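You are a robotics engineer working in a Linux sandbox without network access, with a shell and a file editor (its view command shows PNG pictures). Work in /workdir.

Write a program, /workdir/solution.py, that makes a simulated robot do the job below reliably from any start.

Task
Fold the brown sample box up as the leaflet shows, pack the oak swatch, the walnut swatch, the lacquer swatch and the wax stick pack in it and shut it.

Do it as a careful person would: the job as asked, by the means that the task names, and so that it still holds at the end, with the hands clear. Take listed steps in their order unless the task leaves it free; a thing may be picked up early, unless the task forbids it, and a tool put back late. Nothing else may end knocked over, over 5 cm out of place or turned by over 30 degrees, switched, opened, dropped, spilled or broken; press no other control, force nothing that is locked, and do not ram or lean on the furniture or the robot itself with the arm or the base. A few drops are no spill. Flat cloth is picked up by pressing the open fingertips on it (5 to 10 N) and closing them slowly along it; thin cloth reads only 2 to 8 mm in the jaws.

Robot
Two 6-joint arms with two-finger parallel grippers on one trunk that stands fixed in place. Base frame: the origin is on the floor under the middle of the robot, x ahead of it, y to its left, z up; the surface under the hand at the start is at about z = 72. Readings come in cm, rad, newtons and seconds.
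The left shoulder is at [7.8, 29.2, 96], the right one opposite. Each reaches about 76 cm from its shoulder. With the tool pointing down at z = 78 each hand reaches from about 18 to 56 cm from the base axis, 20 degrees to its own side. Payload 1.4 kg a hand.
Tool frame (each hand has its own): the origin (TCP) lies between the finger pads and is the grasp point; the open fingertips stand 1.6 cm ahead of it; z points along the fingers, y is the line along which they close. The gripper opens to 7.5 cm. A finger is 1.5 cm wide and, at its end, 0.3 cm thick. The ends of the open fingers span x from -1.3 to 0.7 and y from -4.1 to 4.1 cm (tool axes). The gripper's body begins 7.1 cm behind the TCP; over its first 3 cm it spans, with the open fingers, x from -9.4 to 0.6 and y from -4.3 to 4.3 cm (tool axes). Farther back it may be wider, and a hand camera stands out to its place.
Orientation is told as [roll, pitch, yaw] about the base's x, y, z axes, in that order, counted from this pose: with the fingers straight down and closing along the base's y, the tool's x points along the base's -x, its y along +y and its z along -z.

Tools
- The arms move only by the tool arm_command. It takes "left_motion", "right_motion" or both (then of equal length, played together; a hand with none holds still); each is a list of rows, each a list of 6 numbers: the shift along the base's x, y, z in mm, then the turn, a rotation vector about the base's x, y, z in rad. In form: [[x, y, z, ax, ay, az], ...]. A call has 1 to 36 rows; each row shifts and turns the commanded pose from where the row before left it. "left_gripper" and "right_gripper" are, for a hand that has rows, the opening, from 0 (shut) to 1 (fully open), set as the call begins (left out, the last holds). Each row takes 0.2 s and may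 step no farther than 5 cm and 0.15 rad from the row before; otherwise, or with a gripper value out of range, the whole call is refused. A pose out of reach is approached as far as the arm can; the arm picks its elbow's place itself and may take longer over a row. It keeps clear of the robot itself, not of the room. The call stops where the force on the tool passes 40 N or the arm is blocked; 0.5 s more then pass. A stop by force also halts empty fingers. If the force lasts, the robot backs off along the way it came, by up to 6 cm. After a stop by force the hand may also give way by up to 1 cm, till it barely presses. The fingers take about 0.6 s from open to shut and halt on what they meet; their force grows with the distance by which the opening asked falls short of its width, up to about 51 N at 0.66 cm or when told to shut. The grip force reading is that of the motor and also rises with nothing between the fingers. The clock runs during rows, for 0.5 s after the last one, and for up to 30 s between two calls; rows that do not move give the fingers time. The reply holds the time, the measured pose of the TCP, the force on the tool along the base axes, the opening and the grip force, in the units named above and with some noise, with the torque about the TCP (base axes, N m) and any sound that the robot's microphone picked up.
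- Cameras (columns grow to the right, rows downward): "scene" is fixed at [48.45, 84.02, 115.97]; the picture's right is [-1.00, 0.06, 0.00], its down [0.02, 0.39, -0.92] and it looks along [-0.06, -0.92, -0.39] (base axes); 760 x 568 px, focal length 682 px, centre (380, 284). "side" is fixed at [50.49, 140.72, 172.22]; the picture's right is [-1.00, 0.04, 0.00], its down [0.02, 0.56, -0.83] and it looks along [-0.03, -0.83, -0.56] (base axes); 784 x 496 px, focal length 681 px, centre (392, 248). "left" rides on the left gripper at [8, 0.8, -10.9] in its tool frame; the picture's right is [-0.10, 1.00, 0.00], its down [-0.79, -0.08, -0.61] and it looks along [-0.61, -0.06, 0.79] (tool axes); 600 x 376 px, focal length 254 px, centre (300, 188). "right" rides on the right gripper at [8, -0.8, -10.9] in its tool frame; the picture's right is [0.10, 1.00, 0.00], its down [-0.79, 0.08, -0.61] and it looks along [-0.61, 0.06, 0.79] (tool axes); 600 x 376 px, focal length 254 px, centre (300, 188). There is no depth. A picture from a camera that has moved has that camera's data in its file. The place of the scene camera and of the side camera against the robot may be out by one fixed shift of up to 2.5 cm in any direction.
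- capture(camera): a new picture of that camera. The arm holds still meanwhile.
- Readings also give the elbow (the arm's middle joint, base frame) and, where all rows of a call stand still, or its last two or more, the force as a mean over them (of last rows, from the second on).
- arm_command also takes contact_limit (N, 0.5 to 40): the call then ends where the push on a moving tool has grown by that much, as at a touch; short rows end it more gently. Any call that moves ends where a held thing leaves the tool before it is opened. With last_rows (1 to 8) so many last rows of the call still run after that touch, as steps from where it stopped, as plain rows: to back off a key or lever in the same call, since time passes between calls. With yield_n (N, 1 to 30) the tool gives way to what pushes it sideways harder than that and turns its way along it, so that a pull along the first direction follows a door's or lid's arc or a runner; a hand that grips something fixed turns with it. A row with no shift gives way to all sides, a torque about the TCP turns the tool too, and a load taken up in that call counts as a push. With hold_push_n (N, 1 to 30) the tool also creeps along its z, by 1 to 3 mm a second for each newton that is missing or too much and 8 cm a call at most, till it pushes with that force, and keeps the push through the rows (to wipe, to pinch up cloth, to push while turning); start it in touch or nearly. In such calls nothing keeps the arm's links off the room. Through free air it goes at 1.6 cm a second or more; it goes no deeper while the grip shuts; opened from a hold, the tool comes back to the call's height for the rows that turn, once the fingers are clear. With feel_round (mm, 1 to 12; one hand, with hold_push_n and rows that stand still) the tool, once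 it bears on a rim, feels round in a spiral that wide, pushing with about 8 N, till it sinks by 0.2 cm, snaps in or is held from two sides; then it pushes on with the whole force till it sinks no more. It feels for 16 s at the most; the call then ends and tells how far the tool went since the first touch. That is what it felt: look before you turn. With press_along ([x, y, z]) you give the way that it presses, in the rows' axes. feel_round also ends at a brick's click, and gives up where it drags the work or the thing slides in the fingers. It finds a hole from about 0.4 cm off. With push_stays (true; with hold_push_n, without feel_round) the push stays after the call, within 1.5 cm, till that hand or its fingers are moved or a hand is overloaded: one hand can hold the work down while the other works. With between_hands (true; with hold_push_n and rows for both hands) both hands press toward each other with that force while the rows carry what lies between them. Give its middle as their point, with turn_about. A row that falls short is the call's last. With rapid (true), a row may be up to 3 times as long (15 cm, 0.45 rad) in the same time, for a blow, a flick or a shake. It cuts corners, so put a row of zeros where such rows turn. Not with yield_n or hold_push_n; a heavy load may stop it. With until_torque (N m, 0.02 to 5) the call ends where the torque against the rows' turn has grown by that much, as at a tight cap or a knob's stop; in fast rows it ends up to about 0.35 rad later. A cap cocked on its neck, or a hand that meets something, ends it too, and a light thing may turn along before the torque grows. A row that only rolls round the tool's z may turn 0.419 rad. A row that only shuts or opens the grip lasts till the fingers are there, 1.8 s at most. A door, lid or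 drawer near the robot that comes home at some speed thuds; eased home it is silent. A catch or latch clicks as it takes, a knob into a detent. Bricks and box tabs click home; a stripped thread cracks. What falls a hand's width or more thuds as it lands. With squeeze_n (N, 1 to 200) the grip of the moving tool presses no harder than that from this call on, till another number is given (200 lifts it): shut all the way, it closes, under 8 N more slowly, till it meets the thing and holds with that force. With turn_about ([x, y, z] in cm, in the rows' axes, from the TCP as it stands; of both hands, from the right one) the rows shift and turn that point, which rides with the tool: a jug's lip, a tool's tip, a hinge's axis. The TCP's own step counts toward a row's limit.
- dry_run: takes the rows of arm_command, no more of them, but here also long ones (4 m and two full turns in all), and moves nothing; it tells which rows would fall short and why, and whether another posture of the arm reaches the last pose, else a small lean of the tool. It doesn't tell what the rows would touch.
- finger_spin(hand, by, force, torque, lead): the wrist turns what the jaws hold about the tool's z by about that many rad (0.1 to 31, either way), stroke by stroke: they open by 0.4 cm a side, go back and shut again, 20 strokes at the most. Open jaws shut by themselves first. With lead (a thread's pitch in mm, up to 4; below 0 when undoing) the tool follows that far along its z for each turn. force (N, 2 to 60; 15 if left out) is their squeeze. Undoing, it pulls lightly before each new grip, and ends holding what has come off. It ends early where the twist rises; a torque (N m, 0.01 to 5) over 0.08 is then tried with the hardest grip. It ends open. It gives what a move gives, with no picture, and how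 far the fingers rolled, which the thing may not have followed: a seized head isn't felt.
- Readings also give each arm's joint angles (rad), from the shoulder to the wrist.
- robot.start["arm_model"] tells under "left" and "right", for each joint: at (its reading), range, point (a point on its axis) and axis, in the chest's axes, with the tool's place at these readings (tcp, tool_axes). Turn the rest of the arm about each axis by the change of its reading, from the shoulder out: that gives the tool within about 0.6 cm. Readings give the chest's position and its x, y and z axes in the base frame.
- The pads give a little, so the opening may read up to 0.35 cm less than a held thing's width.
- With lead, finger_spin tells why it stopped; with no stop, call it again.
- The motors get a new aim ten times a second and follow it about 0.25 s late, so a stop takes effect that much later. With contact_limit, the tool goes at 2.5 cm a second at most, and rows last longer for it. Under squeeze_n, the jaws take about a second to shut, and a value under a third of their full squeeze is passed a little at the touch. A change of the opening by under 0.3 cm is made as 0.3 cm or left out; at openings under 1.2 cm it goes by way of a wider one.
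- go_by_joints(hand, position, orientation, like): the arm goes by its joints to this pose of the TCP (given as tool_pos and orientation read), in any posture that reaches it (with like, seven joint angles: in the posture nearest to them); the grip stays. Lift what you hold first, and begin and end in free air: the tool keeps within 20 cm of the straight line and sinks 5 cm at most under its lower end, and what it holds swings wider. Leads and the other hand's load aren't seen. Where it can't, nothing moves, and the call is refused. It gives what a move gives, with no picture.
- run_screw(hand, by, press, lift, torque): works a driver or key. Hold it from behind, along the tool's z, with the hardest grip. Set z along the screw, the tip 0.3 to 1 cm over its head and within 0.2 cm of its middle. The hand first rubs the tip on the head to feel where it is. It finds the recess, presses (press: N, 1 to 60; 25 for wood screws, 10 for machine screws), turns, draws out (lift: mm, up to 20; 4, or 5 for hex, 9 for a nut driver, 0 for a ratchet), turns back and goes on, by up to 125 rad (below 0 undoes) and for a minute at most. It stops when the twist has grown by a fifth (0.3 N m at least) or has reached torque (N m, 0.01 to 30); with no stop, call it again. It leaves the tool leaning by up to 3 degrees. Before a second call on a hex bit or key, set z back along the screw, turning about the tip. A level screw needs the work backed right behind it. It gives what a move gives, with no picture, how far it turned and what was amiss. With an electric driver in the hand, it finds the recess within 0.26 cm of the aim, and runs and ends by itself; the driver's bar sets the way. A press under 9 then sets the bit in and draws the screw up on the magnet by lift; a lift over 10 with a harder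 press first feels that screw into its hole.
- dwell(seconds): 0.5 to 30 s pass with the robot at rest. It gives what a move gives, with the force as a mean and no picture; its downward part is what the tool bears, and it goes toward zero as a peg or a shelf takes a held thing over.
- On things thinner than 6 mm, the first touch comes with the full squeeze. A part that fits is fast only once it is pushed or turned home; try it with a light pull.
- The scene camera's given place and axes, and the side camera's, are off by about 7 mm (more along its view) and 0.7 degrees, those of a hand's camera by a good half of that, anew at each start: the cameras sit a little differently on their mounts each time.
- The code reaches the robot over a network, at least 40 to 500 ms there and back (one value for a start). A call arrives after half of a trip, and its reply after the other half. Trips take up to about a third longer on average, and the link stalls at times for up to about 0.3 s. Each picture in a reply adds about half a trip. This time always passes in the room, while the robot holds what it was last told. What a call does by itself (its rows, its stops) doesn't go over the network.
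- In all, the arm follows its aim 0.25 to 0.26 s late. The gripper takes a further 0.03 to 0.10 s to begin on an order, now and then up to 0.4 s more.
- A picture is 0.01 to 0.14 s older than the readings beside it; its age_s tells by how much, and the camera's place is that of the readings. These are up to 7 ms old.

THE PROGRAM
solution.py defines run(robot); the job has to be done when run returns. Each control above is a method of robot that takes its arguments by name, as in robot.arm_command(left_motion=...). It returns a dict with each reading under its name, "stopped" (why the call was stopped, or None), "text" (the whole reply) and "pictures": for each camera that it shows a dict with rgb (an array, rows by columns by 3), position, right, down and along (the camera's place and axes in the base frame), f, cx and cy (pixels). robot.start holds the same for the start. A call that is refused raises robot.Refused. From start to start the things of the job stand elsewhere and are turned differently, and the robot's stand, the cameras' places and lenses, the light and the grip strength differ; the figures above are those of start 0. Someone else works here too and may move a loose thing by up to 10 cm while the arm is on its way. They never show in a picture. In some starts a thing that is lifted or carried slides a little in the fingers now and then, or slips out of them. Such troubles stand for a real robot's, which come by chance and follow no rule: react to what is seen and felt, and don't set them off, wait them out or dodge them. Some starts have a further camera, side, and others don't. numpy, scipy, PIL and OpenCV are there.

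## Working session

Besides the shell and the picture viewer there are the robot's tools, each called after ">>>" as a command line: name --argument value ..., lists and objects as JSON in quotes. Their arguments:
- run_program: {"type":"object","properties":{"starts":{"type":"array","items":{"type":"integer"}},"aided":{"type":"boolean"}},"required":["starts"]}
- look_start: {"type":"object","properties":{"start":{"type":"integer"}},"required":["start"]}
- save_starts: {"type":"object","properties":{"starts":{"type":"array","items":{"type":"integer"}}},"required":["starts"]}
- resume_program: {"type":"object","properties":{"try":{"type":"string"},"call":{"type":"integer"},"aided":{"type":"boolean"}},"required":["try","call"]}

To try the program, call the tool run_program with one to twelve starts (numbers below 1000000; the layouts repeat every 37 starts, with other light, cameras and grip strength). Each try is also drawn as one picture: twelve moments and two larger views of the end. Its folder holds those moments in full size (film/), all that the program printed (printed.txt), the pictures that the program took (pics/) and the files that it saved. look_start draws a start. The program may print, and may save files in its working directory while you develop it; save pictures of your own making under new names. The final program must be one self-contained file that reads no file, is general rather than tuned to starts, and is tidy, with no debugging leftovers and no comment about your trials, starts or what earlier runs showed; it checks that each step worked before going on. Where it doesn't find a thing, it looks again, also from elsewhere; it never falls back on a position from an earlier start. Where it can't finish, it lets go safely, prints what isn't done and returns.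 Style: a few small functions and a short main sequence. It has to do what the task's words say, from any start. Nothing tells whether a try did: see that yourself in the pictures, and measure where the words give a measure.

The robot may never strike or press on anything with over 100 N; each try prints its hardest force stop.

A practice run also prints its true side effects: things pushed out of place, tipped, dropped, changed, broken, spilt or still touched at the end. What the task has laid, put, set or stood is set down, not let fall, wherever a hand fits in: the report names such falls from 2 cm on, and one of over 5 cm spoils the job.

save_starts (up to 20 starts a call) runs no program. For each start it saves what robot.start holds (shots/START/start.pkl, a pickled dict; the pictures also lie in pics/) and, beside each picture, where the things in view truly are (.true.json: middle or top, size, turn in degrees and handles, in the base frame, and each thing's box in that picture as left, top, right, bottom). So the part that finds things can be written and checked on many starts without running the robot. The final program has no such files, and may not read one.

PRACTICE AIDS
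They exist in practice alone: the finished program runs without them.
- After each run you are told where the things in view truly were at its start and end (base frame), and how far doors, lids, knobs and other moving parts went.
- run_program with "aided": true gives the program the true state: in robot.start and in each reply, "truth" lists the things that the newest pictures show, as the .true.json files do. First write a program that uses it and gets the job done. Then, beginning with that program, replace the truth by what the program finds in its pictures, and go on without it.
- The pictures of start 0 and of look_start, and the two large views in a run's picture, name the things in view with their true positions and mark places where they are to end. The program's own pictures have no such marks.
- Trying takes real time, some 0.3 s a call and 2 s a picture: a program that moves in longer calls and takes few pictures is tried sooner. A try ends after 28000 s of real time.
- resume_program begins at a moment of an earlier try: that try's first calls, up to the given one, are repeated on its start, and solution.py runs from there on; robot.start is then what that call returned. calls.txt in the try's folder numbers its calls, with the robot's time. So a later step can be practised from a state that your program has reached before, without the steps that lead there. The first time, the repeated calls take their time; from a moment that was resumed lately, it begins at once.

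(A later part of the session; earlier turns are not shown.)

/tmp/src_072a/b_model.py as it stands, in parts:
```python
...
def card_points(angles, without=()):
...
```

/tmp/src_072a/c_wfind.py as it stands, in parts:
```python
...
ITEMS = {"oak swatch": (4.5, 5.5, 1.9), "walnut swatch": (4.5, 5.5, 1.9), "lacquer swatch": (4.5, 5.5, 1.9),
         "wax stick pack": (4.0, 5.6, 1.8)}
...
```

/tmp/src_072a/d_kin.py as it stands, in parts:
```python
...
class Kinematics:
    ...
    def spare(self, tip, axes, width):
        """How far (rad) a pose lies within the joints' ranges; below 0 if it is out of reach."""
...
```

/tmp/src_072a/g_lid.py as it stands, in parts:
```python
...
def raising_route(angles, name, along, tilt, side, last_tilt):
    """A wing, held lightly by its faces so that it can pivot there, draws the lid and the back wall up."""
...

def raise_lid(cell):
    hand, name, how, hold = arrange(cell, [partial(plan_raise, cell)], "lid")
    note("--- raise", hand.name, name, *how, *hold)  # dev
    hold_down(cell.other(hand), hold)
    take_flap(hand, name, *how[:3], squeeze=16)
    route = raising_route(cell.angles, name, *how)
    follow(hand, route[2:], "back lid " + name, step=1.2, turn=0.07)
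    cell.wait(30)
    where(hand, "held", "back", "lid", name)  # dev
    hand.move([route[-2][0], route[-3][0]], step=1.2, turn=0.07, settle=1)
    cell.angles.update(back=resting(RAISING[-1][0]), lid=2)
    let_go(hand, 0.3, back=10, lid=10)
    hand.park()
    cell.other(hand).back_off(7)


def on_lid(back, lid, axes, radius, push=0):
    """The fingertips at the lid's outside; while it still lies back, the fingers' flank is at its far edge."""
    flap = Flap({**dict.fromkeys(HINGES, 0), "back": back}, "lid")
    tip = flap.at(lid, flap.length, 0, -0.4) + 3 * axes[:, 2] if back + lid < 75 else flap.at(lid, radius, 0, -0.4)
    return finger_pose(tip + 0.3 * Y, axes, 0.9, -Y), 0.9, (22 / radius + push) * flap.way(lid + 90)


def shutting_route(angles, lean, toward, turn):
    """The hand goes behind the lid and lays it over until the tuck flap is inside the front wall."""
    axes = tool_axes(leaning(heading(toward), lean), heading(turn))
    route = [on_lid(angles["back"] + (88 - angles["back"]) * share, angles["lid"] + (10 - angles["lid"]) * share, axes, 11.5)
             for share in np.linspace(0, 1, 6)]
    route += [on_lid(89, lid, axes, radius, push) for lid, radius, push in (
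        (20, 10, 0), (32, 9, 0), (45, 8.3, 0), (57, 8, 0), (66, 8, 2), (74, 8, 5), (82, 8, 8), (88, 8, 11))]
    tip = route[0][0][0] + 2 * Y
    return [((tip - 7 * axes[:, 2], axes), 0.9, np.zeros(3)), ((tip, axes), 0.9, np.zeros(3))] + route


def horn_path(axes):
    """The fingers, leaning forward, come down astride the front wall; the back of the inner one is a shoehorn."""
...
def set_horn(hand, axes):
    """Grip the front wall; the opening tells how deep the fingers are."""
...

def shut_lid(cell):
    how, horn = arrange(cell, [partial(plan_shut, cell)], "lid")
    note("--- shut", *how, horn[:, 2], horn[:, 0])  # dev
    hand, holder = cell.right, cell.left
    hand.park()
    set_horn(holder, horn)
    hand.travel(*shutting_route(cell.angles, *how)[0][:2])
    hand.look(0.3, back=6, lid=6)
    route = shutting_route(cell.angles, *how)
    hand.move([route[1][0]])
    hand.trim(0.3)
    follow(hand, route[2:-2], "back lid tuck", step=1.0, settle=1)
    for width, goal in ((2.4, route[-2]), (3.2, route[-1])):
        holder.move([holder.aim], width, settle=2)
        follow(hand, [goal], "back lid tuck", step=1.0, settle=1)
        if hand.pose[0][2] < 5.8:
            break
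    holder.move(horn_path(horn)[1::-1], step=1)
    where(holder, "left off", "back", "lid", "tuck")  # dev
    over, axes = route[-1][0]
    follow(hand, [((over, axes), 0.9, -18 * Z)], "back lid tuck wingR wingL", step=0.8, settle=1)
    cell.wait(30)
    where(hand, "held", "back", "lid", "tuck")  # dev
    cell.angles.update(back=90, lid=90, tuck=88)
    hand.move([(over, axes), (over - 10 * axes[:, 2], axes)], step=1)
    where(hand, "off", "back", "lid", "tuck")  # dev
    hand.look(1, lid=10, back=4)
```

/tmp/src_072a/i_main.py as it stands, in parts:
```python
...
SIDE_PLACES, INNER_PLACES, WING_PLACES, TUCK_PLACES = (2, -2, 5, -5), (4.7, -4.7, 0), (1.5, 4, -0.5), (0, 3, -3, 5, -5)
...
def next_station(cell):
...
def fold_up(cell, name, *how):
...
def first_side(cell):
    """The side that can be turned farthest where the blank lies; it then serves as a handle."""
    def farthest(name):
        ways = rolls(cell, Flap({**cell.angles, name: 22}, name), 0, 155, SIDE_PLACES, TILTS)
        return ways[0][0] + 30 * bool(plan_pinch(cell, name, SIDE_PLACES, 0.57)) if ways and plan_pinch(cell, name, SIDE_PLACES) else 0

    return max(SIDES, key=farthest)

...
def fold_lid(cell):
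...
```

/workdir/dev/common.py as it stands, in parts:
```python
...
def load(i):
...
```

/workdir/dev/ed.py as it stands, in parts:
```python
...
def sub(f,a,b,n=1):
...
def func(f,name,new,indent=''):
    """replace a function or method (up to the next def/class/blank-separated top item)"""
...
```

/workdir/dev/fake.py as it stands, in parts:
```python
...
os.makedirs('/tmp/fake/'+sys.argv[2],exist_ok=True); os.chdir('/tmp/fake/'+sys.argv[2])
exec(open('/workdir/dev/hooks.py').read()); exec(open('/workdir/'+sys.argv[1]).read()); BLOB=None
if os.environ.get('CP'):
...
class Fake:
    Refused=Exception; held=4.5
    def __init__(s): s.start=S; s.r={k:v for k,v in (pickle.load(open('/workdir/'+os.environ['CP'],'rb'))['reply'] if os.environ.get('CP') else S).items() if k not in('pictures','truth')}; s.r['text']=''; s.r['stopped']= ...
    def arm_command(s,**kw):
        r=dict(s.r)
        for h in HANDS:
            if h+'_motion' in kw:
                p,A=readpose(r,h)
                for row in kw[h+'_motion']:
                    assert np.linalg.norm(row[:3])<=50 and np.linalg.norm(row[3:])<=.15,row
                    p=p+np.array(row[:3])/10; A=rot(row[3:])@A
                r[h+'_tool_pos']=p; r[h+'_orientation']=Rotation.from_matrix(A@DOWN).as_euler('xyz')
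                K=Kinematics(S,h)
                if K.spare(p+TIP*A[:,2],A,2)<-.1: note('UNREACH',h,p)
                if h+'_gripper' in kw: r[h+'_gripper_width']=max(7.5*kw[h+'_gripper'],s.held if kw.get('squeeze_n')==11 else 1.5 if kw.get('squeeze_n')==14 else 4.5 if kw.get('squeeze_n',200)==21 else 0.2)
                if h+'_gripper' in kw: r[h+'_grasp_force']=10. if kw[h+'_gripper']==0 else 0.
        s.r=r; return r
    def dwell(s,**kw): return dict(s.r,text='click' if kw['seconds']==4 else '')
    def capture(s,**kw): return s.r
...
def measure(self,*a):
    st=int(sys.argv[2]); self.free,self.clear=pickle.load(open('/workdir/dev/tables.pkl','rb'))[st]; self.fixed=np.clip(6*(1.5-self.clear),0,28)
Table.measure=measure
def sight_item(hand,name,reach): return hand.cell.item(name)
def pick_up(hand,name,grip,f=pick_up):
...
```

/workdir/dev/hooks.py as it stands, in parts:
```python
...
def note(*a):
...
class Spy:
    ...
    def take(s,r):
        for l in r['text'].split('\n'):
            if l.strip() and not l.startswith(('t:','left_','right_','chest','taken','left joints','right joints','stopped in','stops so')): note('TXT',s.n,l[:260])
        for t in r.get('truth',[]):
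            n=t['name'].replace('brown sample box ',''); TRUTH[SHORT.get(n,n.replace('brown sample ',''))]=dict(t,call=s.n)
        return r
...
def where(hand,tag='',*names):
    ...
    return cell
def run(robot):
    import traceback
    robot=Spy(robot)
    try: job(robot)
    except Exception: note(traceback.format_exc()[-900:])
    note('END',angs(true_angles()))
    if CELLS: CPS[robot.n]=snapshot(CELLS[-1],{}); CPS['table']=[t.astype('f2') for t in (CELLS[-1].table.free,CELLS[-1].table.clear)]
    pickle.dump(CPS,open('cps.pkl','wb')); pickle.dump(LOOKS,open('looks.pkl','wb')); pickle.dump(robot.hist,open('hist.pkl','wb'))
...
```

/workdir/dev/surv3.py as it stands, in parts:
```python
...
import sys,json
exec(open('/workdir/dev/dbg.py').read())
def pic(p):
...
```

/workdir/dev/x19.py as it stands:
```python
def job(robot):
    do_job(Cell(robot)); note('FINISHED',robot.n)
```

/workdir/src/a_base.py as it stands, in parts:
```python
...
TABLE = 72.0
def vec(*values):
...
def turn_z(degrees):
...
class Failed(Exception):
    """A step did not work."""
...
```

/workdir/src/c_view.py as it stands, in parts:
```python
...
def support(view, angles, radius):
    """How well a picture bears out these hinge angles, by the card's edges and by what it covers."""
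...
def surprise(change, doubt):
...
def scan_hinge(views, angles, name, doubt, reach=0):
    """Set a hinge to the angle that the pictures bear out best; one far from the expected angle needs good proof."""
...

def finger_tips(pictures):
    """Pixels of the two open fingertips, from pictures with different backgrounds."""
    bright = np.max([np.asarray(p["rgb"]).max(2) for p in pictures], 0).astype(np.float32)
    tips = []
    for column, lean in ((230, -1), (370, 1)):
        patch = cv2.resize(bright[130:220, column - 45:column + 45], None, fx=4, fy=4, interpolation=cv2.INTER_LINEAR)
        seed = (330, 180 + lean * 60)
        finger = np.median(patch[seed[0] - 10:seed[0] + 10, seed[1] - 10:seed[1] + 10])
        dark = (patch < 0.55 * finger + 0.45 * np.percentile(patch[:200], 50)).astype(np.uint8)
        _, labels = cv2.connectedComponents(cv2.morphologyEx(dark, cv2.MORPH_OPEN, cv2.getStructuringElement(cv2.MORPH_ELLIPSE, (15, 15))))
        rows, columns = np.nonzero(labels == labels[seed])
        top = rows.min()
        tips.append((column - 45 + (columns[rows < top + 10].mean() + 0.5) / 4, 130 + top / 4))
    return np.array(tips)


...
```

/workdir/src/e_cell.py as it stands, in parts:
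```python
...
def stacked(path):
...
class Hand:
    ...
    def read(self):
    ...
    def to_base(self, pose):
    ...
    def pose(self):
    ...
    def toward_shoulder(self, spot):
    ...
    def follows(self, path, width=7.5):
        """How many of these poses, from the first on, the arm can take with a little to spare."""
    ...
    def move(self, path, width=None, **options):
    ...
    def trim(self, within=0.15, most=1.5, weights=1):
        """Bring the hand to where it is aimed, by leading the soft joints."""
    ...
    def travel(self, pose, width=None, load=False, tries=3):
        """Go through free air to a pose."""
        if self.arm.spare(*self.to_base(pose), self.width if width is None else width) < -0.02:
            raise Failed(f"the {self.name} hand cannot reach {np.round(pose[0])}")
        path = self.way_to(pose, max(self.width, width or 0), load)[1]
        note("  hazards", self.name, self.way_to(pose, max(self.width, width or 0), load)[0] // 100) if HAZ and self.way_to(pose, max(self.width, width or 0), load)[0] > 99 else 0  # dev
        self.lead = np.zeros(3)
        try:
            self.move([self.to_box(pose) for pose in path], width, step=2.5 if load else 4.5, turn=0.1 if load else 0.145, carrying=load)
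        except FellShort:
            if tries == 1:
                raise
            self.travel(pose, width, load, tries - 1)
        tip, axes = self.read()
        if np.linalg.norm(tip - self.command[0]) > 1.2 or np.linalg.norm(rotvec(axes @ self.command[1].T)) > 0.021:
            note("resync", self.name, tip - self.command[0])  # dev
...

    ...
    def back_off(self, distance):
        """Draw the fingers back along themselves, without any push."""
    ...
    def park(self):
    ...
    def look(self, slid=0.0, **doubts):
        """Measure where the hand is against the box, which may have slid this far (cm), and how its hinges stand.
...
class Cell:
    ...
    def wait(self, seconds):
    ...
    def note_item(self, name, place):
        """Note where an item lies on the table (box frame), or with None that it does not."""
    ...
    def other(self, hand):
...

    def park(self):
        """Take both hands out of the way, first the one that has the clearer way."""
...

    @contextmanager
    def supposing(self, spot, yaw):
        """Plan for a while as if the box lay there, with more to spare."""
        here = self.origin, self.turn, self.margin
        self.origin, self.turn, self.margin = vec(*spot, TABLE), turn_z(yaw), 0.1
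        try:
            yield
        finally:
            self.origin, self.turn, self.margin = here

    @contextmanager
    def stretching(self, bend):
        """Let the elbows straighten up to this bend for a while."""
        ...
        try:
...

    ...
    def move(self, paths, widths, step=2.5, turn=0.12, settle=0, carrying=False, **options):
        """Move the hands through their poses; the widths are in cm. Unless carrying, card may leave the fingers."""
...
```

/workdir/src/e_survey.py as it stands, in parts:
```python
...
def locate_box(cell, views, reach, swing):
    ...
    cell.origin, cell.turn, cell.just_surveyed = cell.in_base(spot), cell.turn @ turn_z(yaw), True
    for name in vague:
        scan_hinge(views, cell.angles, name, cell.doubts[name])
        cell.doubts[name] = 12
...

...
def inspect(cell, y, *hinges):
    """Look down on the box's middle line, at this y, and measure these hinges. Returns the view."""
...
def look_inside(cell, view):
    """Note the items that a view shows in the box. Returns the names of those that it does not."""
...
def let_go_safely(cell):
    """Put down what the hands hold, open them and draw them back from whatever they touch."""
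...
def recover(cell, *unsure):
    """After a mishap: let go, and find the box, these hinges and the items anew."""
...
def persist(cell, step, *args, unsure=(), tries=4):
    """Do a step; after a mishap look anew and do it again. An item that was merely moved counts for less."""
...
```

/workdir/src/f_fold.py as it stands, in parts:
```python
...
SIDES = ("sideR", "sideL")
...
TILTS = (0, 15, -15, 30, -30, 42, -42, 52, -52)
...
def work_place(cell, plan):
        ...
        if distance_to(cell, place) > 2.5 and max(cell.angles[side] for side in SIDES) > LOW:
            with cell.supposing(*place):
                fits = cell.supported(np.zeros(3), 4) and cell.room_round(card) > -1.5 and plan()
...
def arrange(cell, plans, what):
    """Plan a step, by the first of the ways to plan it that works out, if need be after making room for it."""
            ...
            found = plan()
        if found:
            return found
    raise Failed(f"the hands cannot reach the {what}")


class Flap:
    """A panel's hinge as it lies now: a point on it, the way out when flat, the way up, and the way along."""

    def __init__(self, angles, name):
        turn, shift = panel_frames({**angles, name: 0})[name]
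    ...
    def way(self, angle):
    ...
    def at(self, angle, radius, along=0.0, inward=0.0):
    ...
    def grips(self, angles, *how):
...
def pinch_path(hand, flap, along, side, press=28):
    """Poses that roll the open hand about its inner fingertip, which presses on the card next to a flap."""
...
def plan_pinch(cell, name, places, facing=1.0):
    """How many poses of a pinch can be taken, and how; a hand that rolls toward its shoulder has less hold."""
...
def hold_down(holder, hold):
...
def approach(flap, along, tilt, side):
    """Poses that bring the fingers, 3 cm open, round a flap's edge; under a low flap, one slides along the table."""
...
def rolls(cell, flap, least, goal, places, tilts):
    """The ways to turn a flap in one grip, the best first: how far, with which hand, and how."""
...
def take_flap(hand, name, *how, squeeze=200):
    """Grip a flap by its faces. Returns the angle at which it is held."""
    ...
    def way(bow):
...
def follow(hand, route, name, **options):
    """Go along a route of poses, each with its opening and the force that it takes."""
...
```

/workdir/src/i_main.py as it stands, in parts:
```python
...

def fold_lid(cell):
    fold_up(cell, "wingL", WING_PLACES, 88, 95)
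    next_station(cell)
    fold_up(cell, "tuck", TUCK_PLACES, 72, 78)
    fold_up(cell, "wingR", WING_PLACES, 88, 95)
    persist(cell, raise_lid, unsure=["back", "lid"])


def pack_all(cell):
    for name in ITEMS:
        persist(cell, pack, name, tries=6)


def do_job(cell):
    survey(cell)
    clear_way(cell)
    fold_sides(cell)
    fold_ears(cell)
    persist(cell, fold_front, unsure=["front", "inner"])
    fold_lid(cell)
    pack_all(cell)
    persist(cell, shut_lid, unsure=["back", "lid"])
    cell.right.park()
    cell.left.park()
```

```bash
cd /workdir; cat > /tmp/e4.py <<'E'
exec(open('/workdir/dev/ed.py').read())
sub('c_view.py','def finger_tips(','''def scan_pair(views, angles, *names):
    """Set two hinges that follow each other to about the angles that the pictures bear out best."""
    def score(pair):
        return sum(support(view, {**angles, **pair}, 4) for view in views) - sum(surprise(pair[name] - angles[name], 35) for name in names)

    tried = [dict(zip(names, pair)) for pair in product(range(0, 91, 15), range(0, 181 if "inner" in names else 91, 15))]
    angles.update(max(tried + [{name: angles[name] for name in names}], key=score))


def finger_tips(''')
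sub('e_survey.py','''    for name in vague:
        scan_hinge(''','''    for pair in (("back", "lid"), ("front", "inner")):
        if all(cell.doubts.get(name, 0) > 20 for name in pair):
            scan_pair(views, cell.angles, *pair)
    for name in vague:
        scan_hinge(''')
func('g_lid.py','raise_lid','''def raise_lid(cell):
    """Crease the back wall, so that the fingers fit behind the lid."""
    if cell.angles["back"] + cell.angles["lid"] > 24:
        return
    hand, name, how, hold = arrange(cell, [partial(plan_raise, cell)], "lid")
    note("--- raise", hand.name, name, *how, *hold)  # dev
    hold_down(cell.other(hand), hold)
    take_flap(hand, name, *how[:3], squeeze=16)
    route = raising_route(cell.angles, name, *how)
    follow(hand, route[2:], "back lid " + name, step=1.2, turn=0.07)
    cell.wait(30)
    where(hand, "held", "back", "lid", name)  # dev
    hand.move([route[-2][0], route[-3][0]], step=1.2, turn=0.07, settle=1)
    cell.angles.update(back=35, lid=1)
    hand.move([hand.aim], 3, settle=1)
    hand.back_off(5.5)
    hand.park()
    cell.other(hand).back_off(7)
    inspect(cell, 10, "back", "lid", name)
    if cell.angles["back"] + cell.angles["lid"] <= 24:
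        raise Failed("the lid does not stay up")
''')
sub('g_lid.py','''    tip = route[0][0][0] + 2 * Y
    return [((tip - 7 * axes[:, 2], axes), 0.9, np.zeros(3)), ((tip, axes), 0.9, np.zeros(3))] + route
''','''    tip, over = route[0][0][0] + 3 * Y, vec(1, 1, max(13, card_points(angles)[:, 2].max() - 2))
    return [((spot, axes), 0.9, np.zeros(3)) for spot in (over, tip - 7 * axes[:, 2], tip)] + route
''')
s=open('/workdir/src/g_lid.py').read()
a=s.index('def shut_lid(')
s=s[:a]+'''def lay_lid(hand, holder, how, horn):
    """Lay the lid over; its tuck flap slides down the holder's finger, which then makes way. Returns the pose on the lid."""
    hand.travel(*shutting_route(hand.cell.angles, *how)[0][:2])
    hand.look(0.3, back=6, lid=6)
    route = shutting_route(hand.cell.angles, *how)
    hand.travel(*route[1][:2])
    hand.move([route[2][0]])
    hand.trim(0.3)
    follow(hand, route[3:-2], "back lid tuck", step=1.0, settle=1)
    hand.cell.angles.update(back=54, lid=45)
    for width, goal in ((2.4, route[-2]), (3.2, route[-1])):
        holder.move([holder.aim], width, settle=2)
        follow(hand, [goal], "back lid tuck", step=1.0, settle=1)
        if hand.pose[0][2] < 5.8:
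            break
    if hand.pose[0][2] > 6.8:
        raise Failed("the tuck flap does not go in")
    holder.move(horn_path(horn)[1::-1], step=1)
    where(holder, "left off", "back", "lid", "tuck")  # dev
    return route[-1][0]


def is_shut(cell):
    return cell.angles["back"] + cell.angles["lid"] > 170


def shut_lid(cell):
    if is_shut(cell):
        return
    how, horn = arrange(cell, [partial(plan_shut, cell)], "lid")
    note("--- shut", *how, horn[:, 2], horn[:, 0])  # dev
    hand, holder = cell.right, cell.left
    hand.park()
    set_horn(holder, horn)
    over, axes = lay_lid(hand, holder, how, horn)
    follow(hand, [((over, axes), 0.9, -18 * Z)], "back lid tuck wingR wingL", step=0.8, settle=1)
    cell.wait(30)
    where(hand, "held", "back", "lid", "tuck")  # dev
    hand.move([(over, axes), (over - 12 * axes[:, 2], axes)], step=1)
    where(hand, "off", "back", "lid", "tuck")  # dev
    ajar = dict(cell.angles)
    cell.angles.update(back=90, lid=90, tuck=88)
    with suppress(Lost):
        if len(look_inside(cell, hand.look(1, lid=10, back=4))) == len(ITEMS) and is_shut(cell):
            return
    cell.angles = ajar
    raise Failed("the lid did not stay shut")
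'''
open('/workdir/src/g_lid.py','w').write(s)
s=open('/workdir/src/i_main.py').read()
a=s.index('def fold_lid(')
s=s[:a]+'''def fold_lid(cell):
    """Fold the lid's flaps, mend those that the work on the others has bent back, and raise the lid."""
    fold_up(cell, "wingL", WING_PLACES, 88, 95)
    next_station(cell)
    fold_up(cell, "tuck", TUCK_PLACES, 72, 78)
    fold_up(cell, "wingR", WING_PLACES, 88, 95)
    for _ in range(3):
        persist(cell, inspect, 14, "tuck", "wingR", "wingL", "bearR", "bearL")
        seen = dict(cell.angles)
        for name in ("bearR", "bearL"):
            persist(cell, fold_ear, name, 77, unsure=[name])
        fold_up(cell, "tuck", TUCK_PLACES, 70, 78)
        for name in ("wingR", "wingL"):
            fold_up(cell, name, WING_PLACES, 85, 95)
        if cell.angles == seen:
            break
    persist(cell, raise_lid, unsure=["back", "lid"])


def pack_all(cell):
    """Pack the items; any that is then not seen in the box is sought on the table."""
    for _ in range(3):
        for name in ITEMS:
            persist(cell, pack, name, tries=6)
        unseen = {name: cell.packed.pop(name) for name in look_inside(cell, persist(cell, inspect, 0))}
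        if unseen:
            recover(cell)
        cell.packed.update({name: place for name, place in unseen.items() if name not in cell.items and name not in cell.packed})
        if not cell.items:
            return
    raise Failed("the items do not stay in the box")


STEPS = {"find the box and the items": partial(persist, step=survey, tries=2),
         "make room round the box": clear_way,
         "fold up the sides": fold_sides,
         "fold in the ears": fold_ears,
         "fold up and lock the front wall": partial(persist, step=fold_front, unsure=["front", "inner"]),
         "fold the lid's flaps": fold_lid,
         "pack the swatches and the wax stick pack": pack_all,
         "shut the lid": partial(persist, step=shut_lid, unsure=["back", "lid"])}


def run(robot):
    cell, to_do = Cell(robot), list(STEPS)
    try:
        for name, step in STEPS.items():
            step(cell)
            to_do.remove(name)
        print("The box is folded, packed and shut.")
    except (Failed, robot.Refused) as reason:
        print(f"Stopped: {reason}. Not done: {'; '.join(to_do)}.")
        let_go_safely(cell)
    with suppress(Failed):
        cell.park()
'''
open('/workdir/src/i_main.py','w').write(s)
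h=open('/workdir/dev/hooks.py').read()
h=h.replace('def run(robot):','real_run=run\ndef print(*a,file=None,**k):\n    import builtins\n    builtins.print(*a,file=file,**k)\n    if file is None and a and str(a[0]).startswith(("Stopped","The box is")): note("FINISHED" if "Stopped" not in a[0] else "GAVE UP",*a)\ndef run(robot):')
open('/workdir/dev/hooks.py','w').write(h)
open('/workdir/dev/x19.py','w').write("def job(robot):\n    real_run(robot)\n")
f=open('/workdir/dev/fake.py').read()
f=f.replace("def sight_item(","def look_inside(cell,view): return list(ITEMS) if cell.angles['lid']>80 else []\ndef sight_item(").replace("Refused=Exception","Refused=KeyboardInterrupt")
open('/workdir/dev/fake.py','w').write(f)
E
python3 /tmp/e4.py; cat dev/mk2; time dev/dry x19.py 0 3 4 6 10 12 14 17 22 26 29 34 | cut -c1-220
```

```text
#!/usr/bin/env python3
# mk2 experiment.py [checkpoint.pkl]
import sys,glob,base64,zlib,py_compile
s=''.join(open(f).read() for f in sorted(glob.glob('/workdir/src/[a-y]_*.py')))+open('/workdir/dev/hooks.py').read()+open(sys.argv[1]).read()
s+='\nBLOB=%r\n'%(base64.b64encode(zlib.compress(open(sys.argv[2],'rb').read())).decode() if len(sys.argv)>2 else None)
open('/workdir/solution.py','w').write(s); py_compile.compile('/workdir/solution.py',doraise=True)
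0 FINISHED The box is folded, packed and shut. carry 7 steer 7 haz 3 unr 1 21.3s | plan_pinch plan_roll plan_pinch plan_press  | 
3  carry 0 steer 0 haz 0 unr 0 2.0s |  | FAILED 10 fold_flap sideR (2, -2, 5, -5) 85 92 the hands cannot reach the sideR
4 FINISHED The box is folded, packed and shut. carry 8 steer 6 haz 2 unr 0 24.1s | plan_pinch plan_pinch plan_press  | 
6 FINISHED The box is folded, packed and shut. carry 7 steer 6 haz 3 unr 1 22.9s | plan_pinch plan_pinch plan_press  | 
10 FINISHED The box is folded, packed and shut. carry 5 steer 6 haz 3 unr 1 19.8s | plan_pinch plan_pinch plan_press  | 
12 FINISHED The box is folded, packed and shut. carry 5 steer 5 haz 2 unr 0 20.4s | plan_pinch plan_press  | 
14 FINISHED The box is folded, packed and shut. carry 7 steer 9 haz 3 unr 0 27.5s | plan_pinch plan_roll plan_roll plan_pinch plan_close plan_roll  | 
17 FINISHED The box is folded, packed and shut. carry 6 steer 6 haz 2 unr 0 19.7s | plan_pinch plan_pinch plan_press  | 
22  carry 0 steer 0 haz 0 unr 0 2.0s |  | FAILED 10 fold_flap sideR (2, -2, 5, -5) 85 92 the hands cannot reach the sideR
26 FINISHED The box is folded, packed and shut. carry 7 steer 11 haz 8 unr 0 26.3s | plan_pinch plan_roll plan_roll plan_roll plan_pinch plan_close plan_pinch plan_roll  | 
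29 FINISHED The box is folded, packed and shut. carry 6 steer 6 haz 3 unr 1 21.1s | plan_pinch plan_pinch plan_press  | 
34 FINISHED The box is folded, packed and shut. carry 7 steer 9 haz 5 unr 0 31.8s | plan_pinch plan_roll plan_pinch plan_roll plan_close plan_roll  | 
real	2m17.599s
user	4m2.872s
sys	0m0.639s
```

```bash
cd /workdir; cat > /tmp/t3.py <<'E'
import sys
exec(open('/workdir/dev/dbg.py').read())
note=lambda *a:None
class R: pass
for st in range(37):
    S,T=load(st); R.start=S; c=Cell(R); b=T['brown sample box']; c.origin=vec(*b['centre'][:2],72); c.turn=turn_z(b['yaw'])
    c.table.free,c.table.clear=pickle.load(open('/workdir/dev/tables.pkl','rb'))[st]; c.table.fixed=np.clip(6*(1.5-c.table.clear),0,28); c.note_item(None,None)
    o=''
    for name in SIDES:
        f=Flap(c.angles,name); w=[]
        for hand,along,side in product((c.right,c.left),SIDE_PLACES,(1,-1)):
            a,p=hand.follows(pinch_path(hand,f,along,side,0)),hand.follows(pinch_path(hand,f,along,side))
            if max(a,p)>=8: w.append((min(a,p),a,p,hand.name[0],along,side,round(float(-f.out@hand.toward_shoulder(f.at(0,0,along))),1)))
        w.sort(reverse=True); o+=' | %s %s'%(name,w[:2])
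    if not all(plan_pinch(c,n,SIDE_PLACES) for n in SIDES): print(st,c.origin[:2].round(),round(c.yaw),o.replace("'",''))
E
python3 /tmp/t3.py; grep -E "^---" /tmp/fake/out26.txt | cut -c1-90 | sed -n '3,32p'; grep -h UNREACH /tmp/fake/out{0,6}.txt; grep -B1 -A1 hazards /tmp/fake/out0.txt | cut -c1-100
```

```text
0 [ 30. -16.] -151  | sideR [] | sideL [(10, 10, 10, r, 5, 1, 1.0), (10, 10, 10, r, 5, -1, 1.0)]
5 [ 50. -29.] -138  | sideR [(10, 10, 10, r, -5, -1, -0.7), (9, 9, 10, r, -2, -1, -0.7)] | sideL [(7, 7, 10, r, -5, 1, 0.9)]
14 [ 31. -10.] -123  | sideR [(2, 10, 2, r, 5, -1, -0.8), (2, 10, 2, r, 2, -1, -0.9)] | sideL [(10, 10, 10, r, 5, 1, 0.9), (10, 10, 10, r, 5, -1, 0.9)]
15 [ 46. -17.] -168  | sideR [(10, 10, 10, r, 5, 1, -1.0), (10, 10, 10, r, 5, -1, -1.0)] | sideL []
19 [ 29. -23.] -129  | sideR [] | sideL [(10, 10, 10, r, 5, -1, 0.8), (10, 10, 10, r, 2, -1, 0.9)]
21 [ 30. -10.] -147  | sideR [] | sideL [(10, 10, 10, r, 5, 1, 1.0), (10, 10, 10, r, 5, -1, 1.0)]
26 [30. -8.] -135  | sideR [] | sideL [(10, 10, 10, r, 5, 1, 1.0), (10, 10, 10, r, 5, -1, 1.0)]
28 [28. -7.] -150  | sideR [] | sideL [(10, 10, 10, r, 5, 1, 1.0), (10, 10, 10, r, 5, -1, 1.0)]
--- roll sideL 137.83 left 5 -15 -1
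--- press sideL right 168.93 2 -1
--- arrange plan_pinch (40, -9) -180
--- steer sideL right 11 3 0 -1 to (40, -9) -180 room -1.0
--- pinch sideR right 2 1 10
--- arrange plan_roll (43, -13) -190
--- steer sideL right 11 3 0 -1 to (43, -13) -190 room -1.0
--- roll sideR 124.96 left 2 -52 -1
--- press sideR right 168.93 2 1
--- steer sideR right 11 3 0 1 to (36, -9) -172 room 1.0
--- roll bearR 150.0 right 0.0 90 1 [-5.0,-10.0,0.3] 26 0 45
--- roll bearL 150.0 right 0.0 75 -1 [-5.0,-10.0,0.3] 26 0 85
--- arrange plan_roll (34, -9) -200
--- steer sideR right 11 3 0 1 to (34, -9) -200 room -1.0
--- roll fearL 150.0 left 0.0 75 -1 [-5.0,10.0,0.3] 36 45 -45
--- steer sideR right 11 3 0 1 to (40, -11) -213 room -1.0
--- arrange plan_roll (40, -13) -210
--- steer sideR right 11 3 0 1 to (40, -13) -210 room 1.14
--- roll fearR 150.0 left 0.0 105 1 [-5.0,10.0,0.3] 12 0 -45
--- arrange plan_pinch (34, -9) -210
--- steer sideR right 11 3 0 1 to (34, -9) -210 room 1.0
--- pinch inner left 4.7 1 10
--- roll inner 127.31 left 4.7 0 1
--- lift front left 0 0 1 [0.0,3.5,0.3] 36 45 45
--- arrange plan_close (37, -17) -210
--- steer sideR right 11 3 0 1 to (37, -17) -210 room 3.0
--- close front 2 35 1 [0.0,4.0,0.3] 36 45 -45 -6 12 180 90
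--- arrange plan_pinch (37, -17) -200
--- steer sideR right 11 3 0 1 to (37, -17) -200 room 9.43
--- pinch wingL right 1.5 1 10
UNREACH left [26.73,5.88,74.85]
UNREACH left [26.73,5.87,74.86]
--- roll fearL 150.0 left 0.0 75 -1 [0.0,10.0,0.3] 36 45 -85
  hazards left 3
--- steer sideR right 11 3 0 1 to (40, -11) -213 room 3.44
--
--- pinch wingL right -0.5 1 9
  hazards left 2
--- roll wingL 138.83 right -0.5 0 1
--
--- raise right wingL 1.5 15 1 -35 [4.0,-1.0,0.3] 26 0 -45
  hazards left 1
--- carry oak swatch left 270 42 1 0 [-3.2,3.3,0.3] -360 3
```

```bash
cd /workdir; head -8 /tmp/fake/out3.txt | cut -c1-200; head -6 /tmp/fake/out22.txt | cut -c1-200; grep -E "^---" runs/071_start3/log.txt | head -5;  grep -E "^---" runs/071_start22/log.txt | head -4; grep -E "^---" runs/071_start26/log.txt | sed -n '6,30p' | cut -c1-80
```

```text
Stopped: the hands cannot reach the sideR. Not done: fold up the sides; fold in the ears; fold up and lock the front wall; fold the lid's flaps; pack the swatches and the wax stick pack; shut the lid.
--- pinch sideR right 2 -1 10
!!! FAILED 10 fold_flap sideR (2, -2, 5, -5) 85 92 the hands cannot reach the sideR
!!! FAILED 14 fold_flap sideR (2, -2, 5, -5) 85 92 the hands cannot reach the sideR
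!!! FAILED 14 fold_flap sideR (2, -2, 5, -5) 85 92 the hands cannot reach the sideR
!!! FAILED 14 fold_flap sideR (2, -2, 5, -5) 85 92 the hands cannot reach the sideR
GAVE UP Stopped: the hands cannot reach the sideR. Not done: fold up the sides; fold in the ears; fold up and lock the front wall; fold the lid's flaps; pack the swatches and the wax stick pack; shut 
END 
Stopped: the hands cannot reach the sideR. Not done: fold up the sides; fold in the ears; fold up and lock the front wall; fold the lid's flaps; pack the swatches and the wax stick pack; shut the lid.
--- pinch sideR right 2 -1 10
!!! FAILED 10 fold_flap sideR (2, -2, 5, -5) 85 92 the hands cannot reach the sideR
!!! FAILED 14 fold_flap sideR (2, -2, 5, -5) 85 92 the hands cannot reach the sideR
!!! FAILED 14 fold_flap sideR (2, -2, 5, -5) 85 92 the hands cannot reach the sideR
!!! FAILED 14 fold_flap sideR (2, -2, 5, -5) 85 92 the hands cannot reach the sideR
--- pinch sideR right 5 -1 10
--- roll sideR 134.0 right 5 30 -1
--- press sideR right 168.93 2 1
--- press sideR right 173.93 2 1
--- press sideR right 178.93 2 1
--- pinch sideR right 2 -1 10
--- pinch sideR right 5 -1 10
--- roll sideR 130.96 right 5 30 -1
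--- press sideR right 168.93 2 1
--- pinch sideR right 5 -1 10
--- arrange plan_roll (40, -9) -160
--- steer sideL right 11 3 0 -1 to (40, -9) -160 room -1.41
--- roll sideR 124.55 right 5 42 1
--- press sideR right 168.93 2 1
--- press sideR right 173.93 2 1
--- carry lacquer swatch right 206 48 1 0.8 [9.77,48.96,0.0] -257.63 3
--- steer sideR right 11 3 0 -1 to (36, -9) -172 room -1.0
--- roll bearR 150.0 right 0.0 75 1 [-5.0,-10.0,0.3] 30 -35 45
--- roll bearL 150.0 right 0.0 75 -1 [-5.0,-10.0,0.3] 30 -35 45
--- roll fearL 142.78 left 0.0 90 -1 [5.0,10.0,0.3] 12 0 -45
--- steer sideR right 11 3 0 1 to (40, -11) -213 room 2.56
--- roll fearR 150.0 left 0.0 90 1 [-5.0,10.0,0.3] 12 0 -45
--- arrange plan_pinch (37, -9) -220
--- steer sideR right 11 3 0 1 to (37, -9) -220 room 1.71
--- pinch inner left 4.7 1 10
--- roll inner 131.14 left 0 30 1
--- lift front left 0 15 1 [0.0,5.0,0.3] 36 45 45
--- close front 2 35 1 [0.0,4.0,0.3] 36 45 45 -6 12 180 65
--- close front 2 35 1 [0.0,4.0,0.3] 24 65 -85 -6 12 180 65
--- arrange plan_pinch (37, -13) -200
--- steer sideR right 11 3 0 1 to (37, -13) -200 room 12.11
--- steer sideR right 11 3 0 1 to (37, -13) -200 room 11.25
--- pinch wingL right 1.5 1 10
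--- pinch wingL right 1.5 1 10
```

```bash
cd /workdir; cat > /tmp/t3.py <<'E'
import sys
exec(open('/workdir/dev/dbg.py').read())
note=lambda *a:None
class R: pass
for st in (3,22):
    S,T=load(st); R.start=S; c=Cell(R); b=T['brown sample box']; c.origin=vec(*b['centre'][:2],72); c.turn=turn_z(b['yaw'])
    c.table.free,c.table.clear=pickle.load(open('/workdir/dev/tables.pkl','rb'))[st]; c.table.fixed=np.clip(6*(1.5-c.table.clear),0,28); c.note_item(None,None)
    print(st,c.origin,c.yaw)
    for now in (19,22):
      f=Flap({**c.angles,'sideR':now},'sideR'); A=np.linspace(f.taken,155,25)
      for tilt,along,side in product(TILTS,SIDE_PLACES,(-1,1)):
        n=c.right.follows(f.grips(A,along,tilt,side),.3); ap=approach(f,along,tilt,side)
        if n>5: print(now,tilt,along,side,n,c.right.arm.spare(*c.right.to_base(stacked(ap)),3.6).round(2))
E
python3 /tmp/t3.py | awk 'NR<14 || /^22 \[/ {print}'; sed -n 60,114p src/d_kin.py
```

```text
3 [ 40.6 -13.2  72. ] -169.0
19 0 2 -1 19 [-0.06 -0.07 -0.01 -0.   -0.08]
19 0 -2 -1 19 [-0.01 -0.11 -0.03 -0.   -0.08]
19 0 5 1 19 [-0.01 -0.11 -0.04 -0.   -0.08]
19 15 2 -1 20 [-0.05 -0.09 -0.02  0.07 -0.01]
19 15 2 1 19 [-0.08 -0.08 -0.06  0.01 -0.07]
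19 15 -2 -1 20 [-0.05 -0.13 -0.07  0.02 -0.06]
19 15 5 -1 19 [-0.01 -0.05  0.02  0.1   0.03]
19 -15 5 -1 18 [-0.   -0.07  0.    0.01 -0.07]
19 30 2 -1 20 [ 0.03 -0.07 -0.    0.08  0.01]
19 30 -2 -1 21 [ 0.03 -0.07 -0.05  0.03 -0.05]
19 30 -2 1 20 [-0.12 -0.13 -0.06  0.01 -0.07]
19 30 5 -1 20 [ 0.04 -0.04  0.03  0.12  0.04]
22 [ 38.3 -11.7  72. ] -155.0
        self.links = np.diff([*points[:4], wrist], axis=0)[:, ::2]
        self.mirror = vec(1, np.sign(self.axes[0, 2]), 1)

    def forward(self, joints):
        """The fingertip's place, the tool's axes, the Jacobian there, and points on the joints."""
        turn, shift, points, axes = np.eye(3), np.zeros(3), [], []
        for point, axis, change in zip(self.points, self.axes, joints - self.zero):
            points.append(turn @ point + shift)
            axes.append(turn @ axis)
            own = rot(axis * change)
            turn, shift = turn @ own, shift + turn @ (point - own @ point)
        tip, points, axes = turn @ self.tip + shift, np.array(points), np.array(axes)
        return tip, turn @ self.tool, np.r_[np.cross(axes, tip - points).T, axes.T], points

    def inverse(self, tip, axes):
        shoulder, upper, fore, last = self.links
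        wrist = (tip + axes @ self.wrist - self.points[0]) * self.mirror
        swing = np.arctan2(wrist[..., 1], wrist[..., 0])
        cos, sin = np.cos(swing), np.sin(swing)
        (x0, x1, x2), (z0, z1, z2) = ((cos * v[..., 0] + sin * v[..., 1], cos * v[..., 1] - sin * v[..., 0], v[..., 2])
                                      for v in (axes[..., 0] * self.mirror, axes[..., 2] * self.mirror))
        pitch, bend = np.arctan2(-z0, -z2) + np.pi, np.arccos(np.clip(z1, -1, 1))
        ahead, up = np.sin(pitch), np.cos(pitch)
        roll = np.arctan2(x1 * np.sin(bend) - z1 * (x0 * ahead + x2 * up), x0 * up - x2 * ahead)
        out = np.hypot(wrist[..., 0], wrist[..., 1]) - shoulder[0] - last[1] * ahead
        high = wrist[..., 2] - shoulder[1] - last[1] * up
        a, b = upper[1], np.hypot(*fore)
        knee = np.arccos(np.clip((out ** 2 + high ** 2 - a ** 2 - b ** 2) / (2 * a * b), -1, 1))
        lift = np.arctan2(out, high) - np.arctan2(b * np.sin(knee), a + b * np.cos(knee))
        elbow = knee - np.arctan2(*fore)
        return np.stack([swing, lift, elbow, pitch - lift - elbow, bend, roll], -1)

    def spare(self, tip, axes, width):
        """How far (rad) a pose lies within the joints' ranges; below 0 if it is out of reach."""
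        joints, (low, high) = self.inverse(tip, axes), self.limits.T
        return np.min([np.minimum(joints - low, high - joints).min(-1), (joints[..., 2] - self.least_bend) / 4,
                       trunk_gap(tip, axes, width) / 15], 0)

    def nearest(self, tip, axes, width):
        """A pose like this one, but turned into the joints' ranges and kept off the trunk."""
        for _ in range(12):
            joints = self.inverse(tip, axes)
            allowed = np.clip(joints, *self.limits.T)
            if np.abs(allowed - joints).max() < 0.005:
                break
            axes = self.forward(allowed)[1]
        return tip + np.clip(-trunk_gap(tip, axes, width), 0, 2) * X, axes

    def shape(self, tip, axes, width):
        """Balls that cover the hand, the wrist and the forearm."""
        _, _, jacobian, points = self.forward(self.inverse(tip, axes))
        hand = hand_points(width) @ axes.T + tip
        links = [*np.linspace(points[2], points[3], 7), points[4], points[4] - 2.5 * jacobian[3:, 4]]
        return np.r_[np.c_[hand, np.zeros(len(hand))], np.c_[links, np.full(len(links), 3.7)]]
```

```bash
cd /workdir; cat > /tmp/e5.py <<'E'
exec(open('/workdir/dev/ed.py').read())
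s=open('/workdir/src/e_cell.py').read()
a=s.index('    @contextmanager\n    def supposing('); b=s.index('    @contextmanager\n    def stretching(')
s=s[:a]+'''    @contextmanager
    def supposing(self, **changes):
        """Plan for a while with another place of the box, or another margin to the joints' limits."""
        kept = {name: getattr(self, name) for name in changes}
        vars(self).update(changes)
        try:
            yield
        finally:
            vars(self).update(kept)

'''+s[b:]
open('/workdir/src/e_cell.py','w').write(s)
sub('f_fold.py','with cell.supposing(*place):','with cell.supposing(origin=vec(*place[0], TABLE), turn=turn_z(place[1]), margin=0.1):')
sub('f_fold.py','''        if found:
            return found
    raise Failed(f"the hands cannot reach the {what}")''','''        if found:
            return found
    for margin, plan in product((0, -0.05), plans):
        with cell.supposing(margin=margin):
            found = plan()
        if found:
            note("--- arrange tight", margin)  # dev
            return found
    raise Failed(f"the hands cannot reach the {what}")''')
sub('i_main.py','''    def farthest(name):
        ways = rolls(cell, Flap({**cell.angles, name: 22}, name), 0, 155, SIDE_PLACES, TILTS)
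        return ways[0][0] + 30 * bool(plan_pinch(cell, name, SIDE_PLACES, 0.57)) if ways and plan_pinch(cell, name, SIDE_PLACES) else 0

    return max(SIDES, key=farthest)''','''    def farthest(name, margin):
        with cell.supposing(margin=margin):
            ways = rolls(cell, Flap({**cell.angles, name: 22}, name), 0, 155, SIDE_PLACES, TILTS)
            return ways[0][0] + 30 * bool(plan_pinch(cell, name, SIDE_PLACES, 0.57)) if ways and plan_pinch(cell, name, SIDE_PLACES) else 0

    return max(SIDES, key=lambda name: (farthest(name, cell.margin), farthest(name, -0.05)))''')
sub('e_cell.py','''self.width if width is None else width) < -0.02:''','''self.width if width is None else width) < -0.06:''')
E
python3 /tmp/e5.py; time dev/dry x19.py $(seq 0 36) | cut -c1-200 | sed 's/The box is folded, packed and shut.//; s/plan_//g'
```

```text
0 FINISHED  carry 7 steer 7 haz 3 unr 1 21.0s | pinch roll pinch press  | 
1 FINISHED  carry 7 steer 6 haz 2 unr 0 21.0s | pinch pinch press  | 
2 FINISHED  carry 7 steer 6 haz 3 unr 1 21.1s | pinch pinch press  | 
3 FINISHED  carry 6 steer 6 haz 4 unr 1 22.3s | tight pinch pinch press  | 
4 FINISHED  carry 8 steer 6 haz 2 unr 0 22.8s | pinch pinch press  | 
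5 FINISHED  carry 8 steer 13 haz 6 unr 2 78.5s | pinch roll roll roll roll pinch roll close roll press  | 
6 FINISHED  carry 7 steer 6 haz 3 unr 1 23.0s | pinch pinch press  | 
7 FINISHED  carry 6 steer 5 haz 3 unr 0 20.6s | pinch pinch  | 
8 FINISHED  carry 8 steer 6 haz 3 unr 1 20.9s | pinch pinch press  | 
9 FINISHED  carry 6 steer 6 haz 2 unr 0 21.7s | pinch pinch press  | 
10 FINISHED  carry 5 steer 6 haz 3 unr 1 18.6s | pinch pinch press  | 
11 FINISHED  carry 6 steer 6 haz 2 unr 0 18.6s | pinch pinch press  | 
12 FINISHED  carry 5 steer 5 haz 2 unr 0 18.0s | pinch press  | 
13 FINISHED  carry 7 steer 6 haz 3 unr 0 21.9s | pinch close pinch  | 
14 FINISHED  carry 7 steer 9 haz 3 unr 0 26.1s | pinch roll roll pinch close roll  | 
15 FINISHED  carry 6 steer 6 haz 3 unr 1 24.8s | pinch pinch press  | 
16 FINISHED  carry 6 steer 6 haz 2 unr 0 19.3s | roll pinch press  | 
17 FINISHED  carry 6 steer 6 haz 2 unr 0 21.6s | pinch pinch press  | 
18 FINISHED  carry 6 steer 5 haz 3 unr 0 21.0s | pinch press  | 
19 FINISHED  carry 7 steer 7 haz 2 unr 0 20.8s | pinch roll pinch press  | 
20 FINISHED  carry 7 steer 6 haz 2 unr 0 23.2s | pinch pinch press  | 
21 FINISHED  carry 5 steer 8 haz 2 unr 0 23.2s | pinch roll pinch roll close  | 
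22 FINISHED  carry 5 steer 6 haz 3 unr 1 19.7s | tight pinch pinch press  | 
23 FINISHED  carry 8 steer 6 haz 6 unr 0 18.4s | pinch pinch press  | 
24 FINISHED  carry 6 steer 5 haz 3 unr 1 18.3s | pinch press  | 
25 FINISHED  carry 7 steer 6 haz 4 unr 1 21.4s | pinch pinch press  | 
26 FINISHED  carry 7 steer 11 haz 8 unr 0 25.9s | pinch roll roll roll pinch close pinch roll  | 
27 FINISHED  carry 6 steer 6 haz 6 unr 0 17.9s | roll pinch press  | 
28 FINISHED  carry 5 steer 7 haz 2 unr 0 18.4s | pinch roll pinch press  | 
29 FINISHED  carry 6 steer 6 haz 3 unr 1 20.5s | pinch pinch press  | 
30 FINISHED  carry 7 steer 12 haz 9 unr 0 39.4s | roll roll roll roll roll pinch roll lift close  | 
31 FINISHED  carry 5 steer 6 haz 3 unr 0 18.8s | roll pinch press  | 
32 FINISHED  carry 6 steer 6 haz 3 unr 0 37.8s | roll pinch press  | 
33 FINISHED  carry 5 steer 9 haz 4 unr 0 26.8s | pinch roll roll pinch close  | 
34 FINISHED  carry 7 steer 9 haz 5 unr 0 31.0s | pinch roll pinch roll close roll  | 
35 FINISHED  carry 7 steer 6 haz 2 unr 0 22.4s | pinch pinch press  | 
36 FINISHED  carry 5 steer 6 haz 2 unr 0 18.7s | pinch pinch press  | 
real	7m40.009s
user	14m55.258s
sys	0m2.122s
```

```bash
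cd /workdir; dev/mk2 dev/x19.py; cp -r src /tmp/src_072; cat dev/brief
```

```text
#!/bin/bash
# brief RUN_startK : steps and failures only
cd /workdir; grep -e '^---' -e FAILED -e STOP -e '^END' -e FINISHED -e Error -e '^Failed' -e located -e resync -e TXT runs/$1/log.txt | cut -c1-${W:-130}
```

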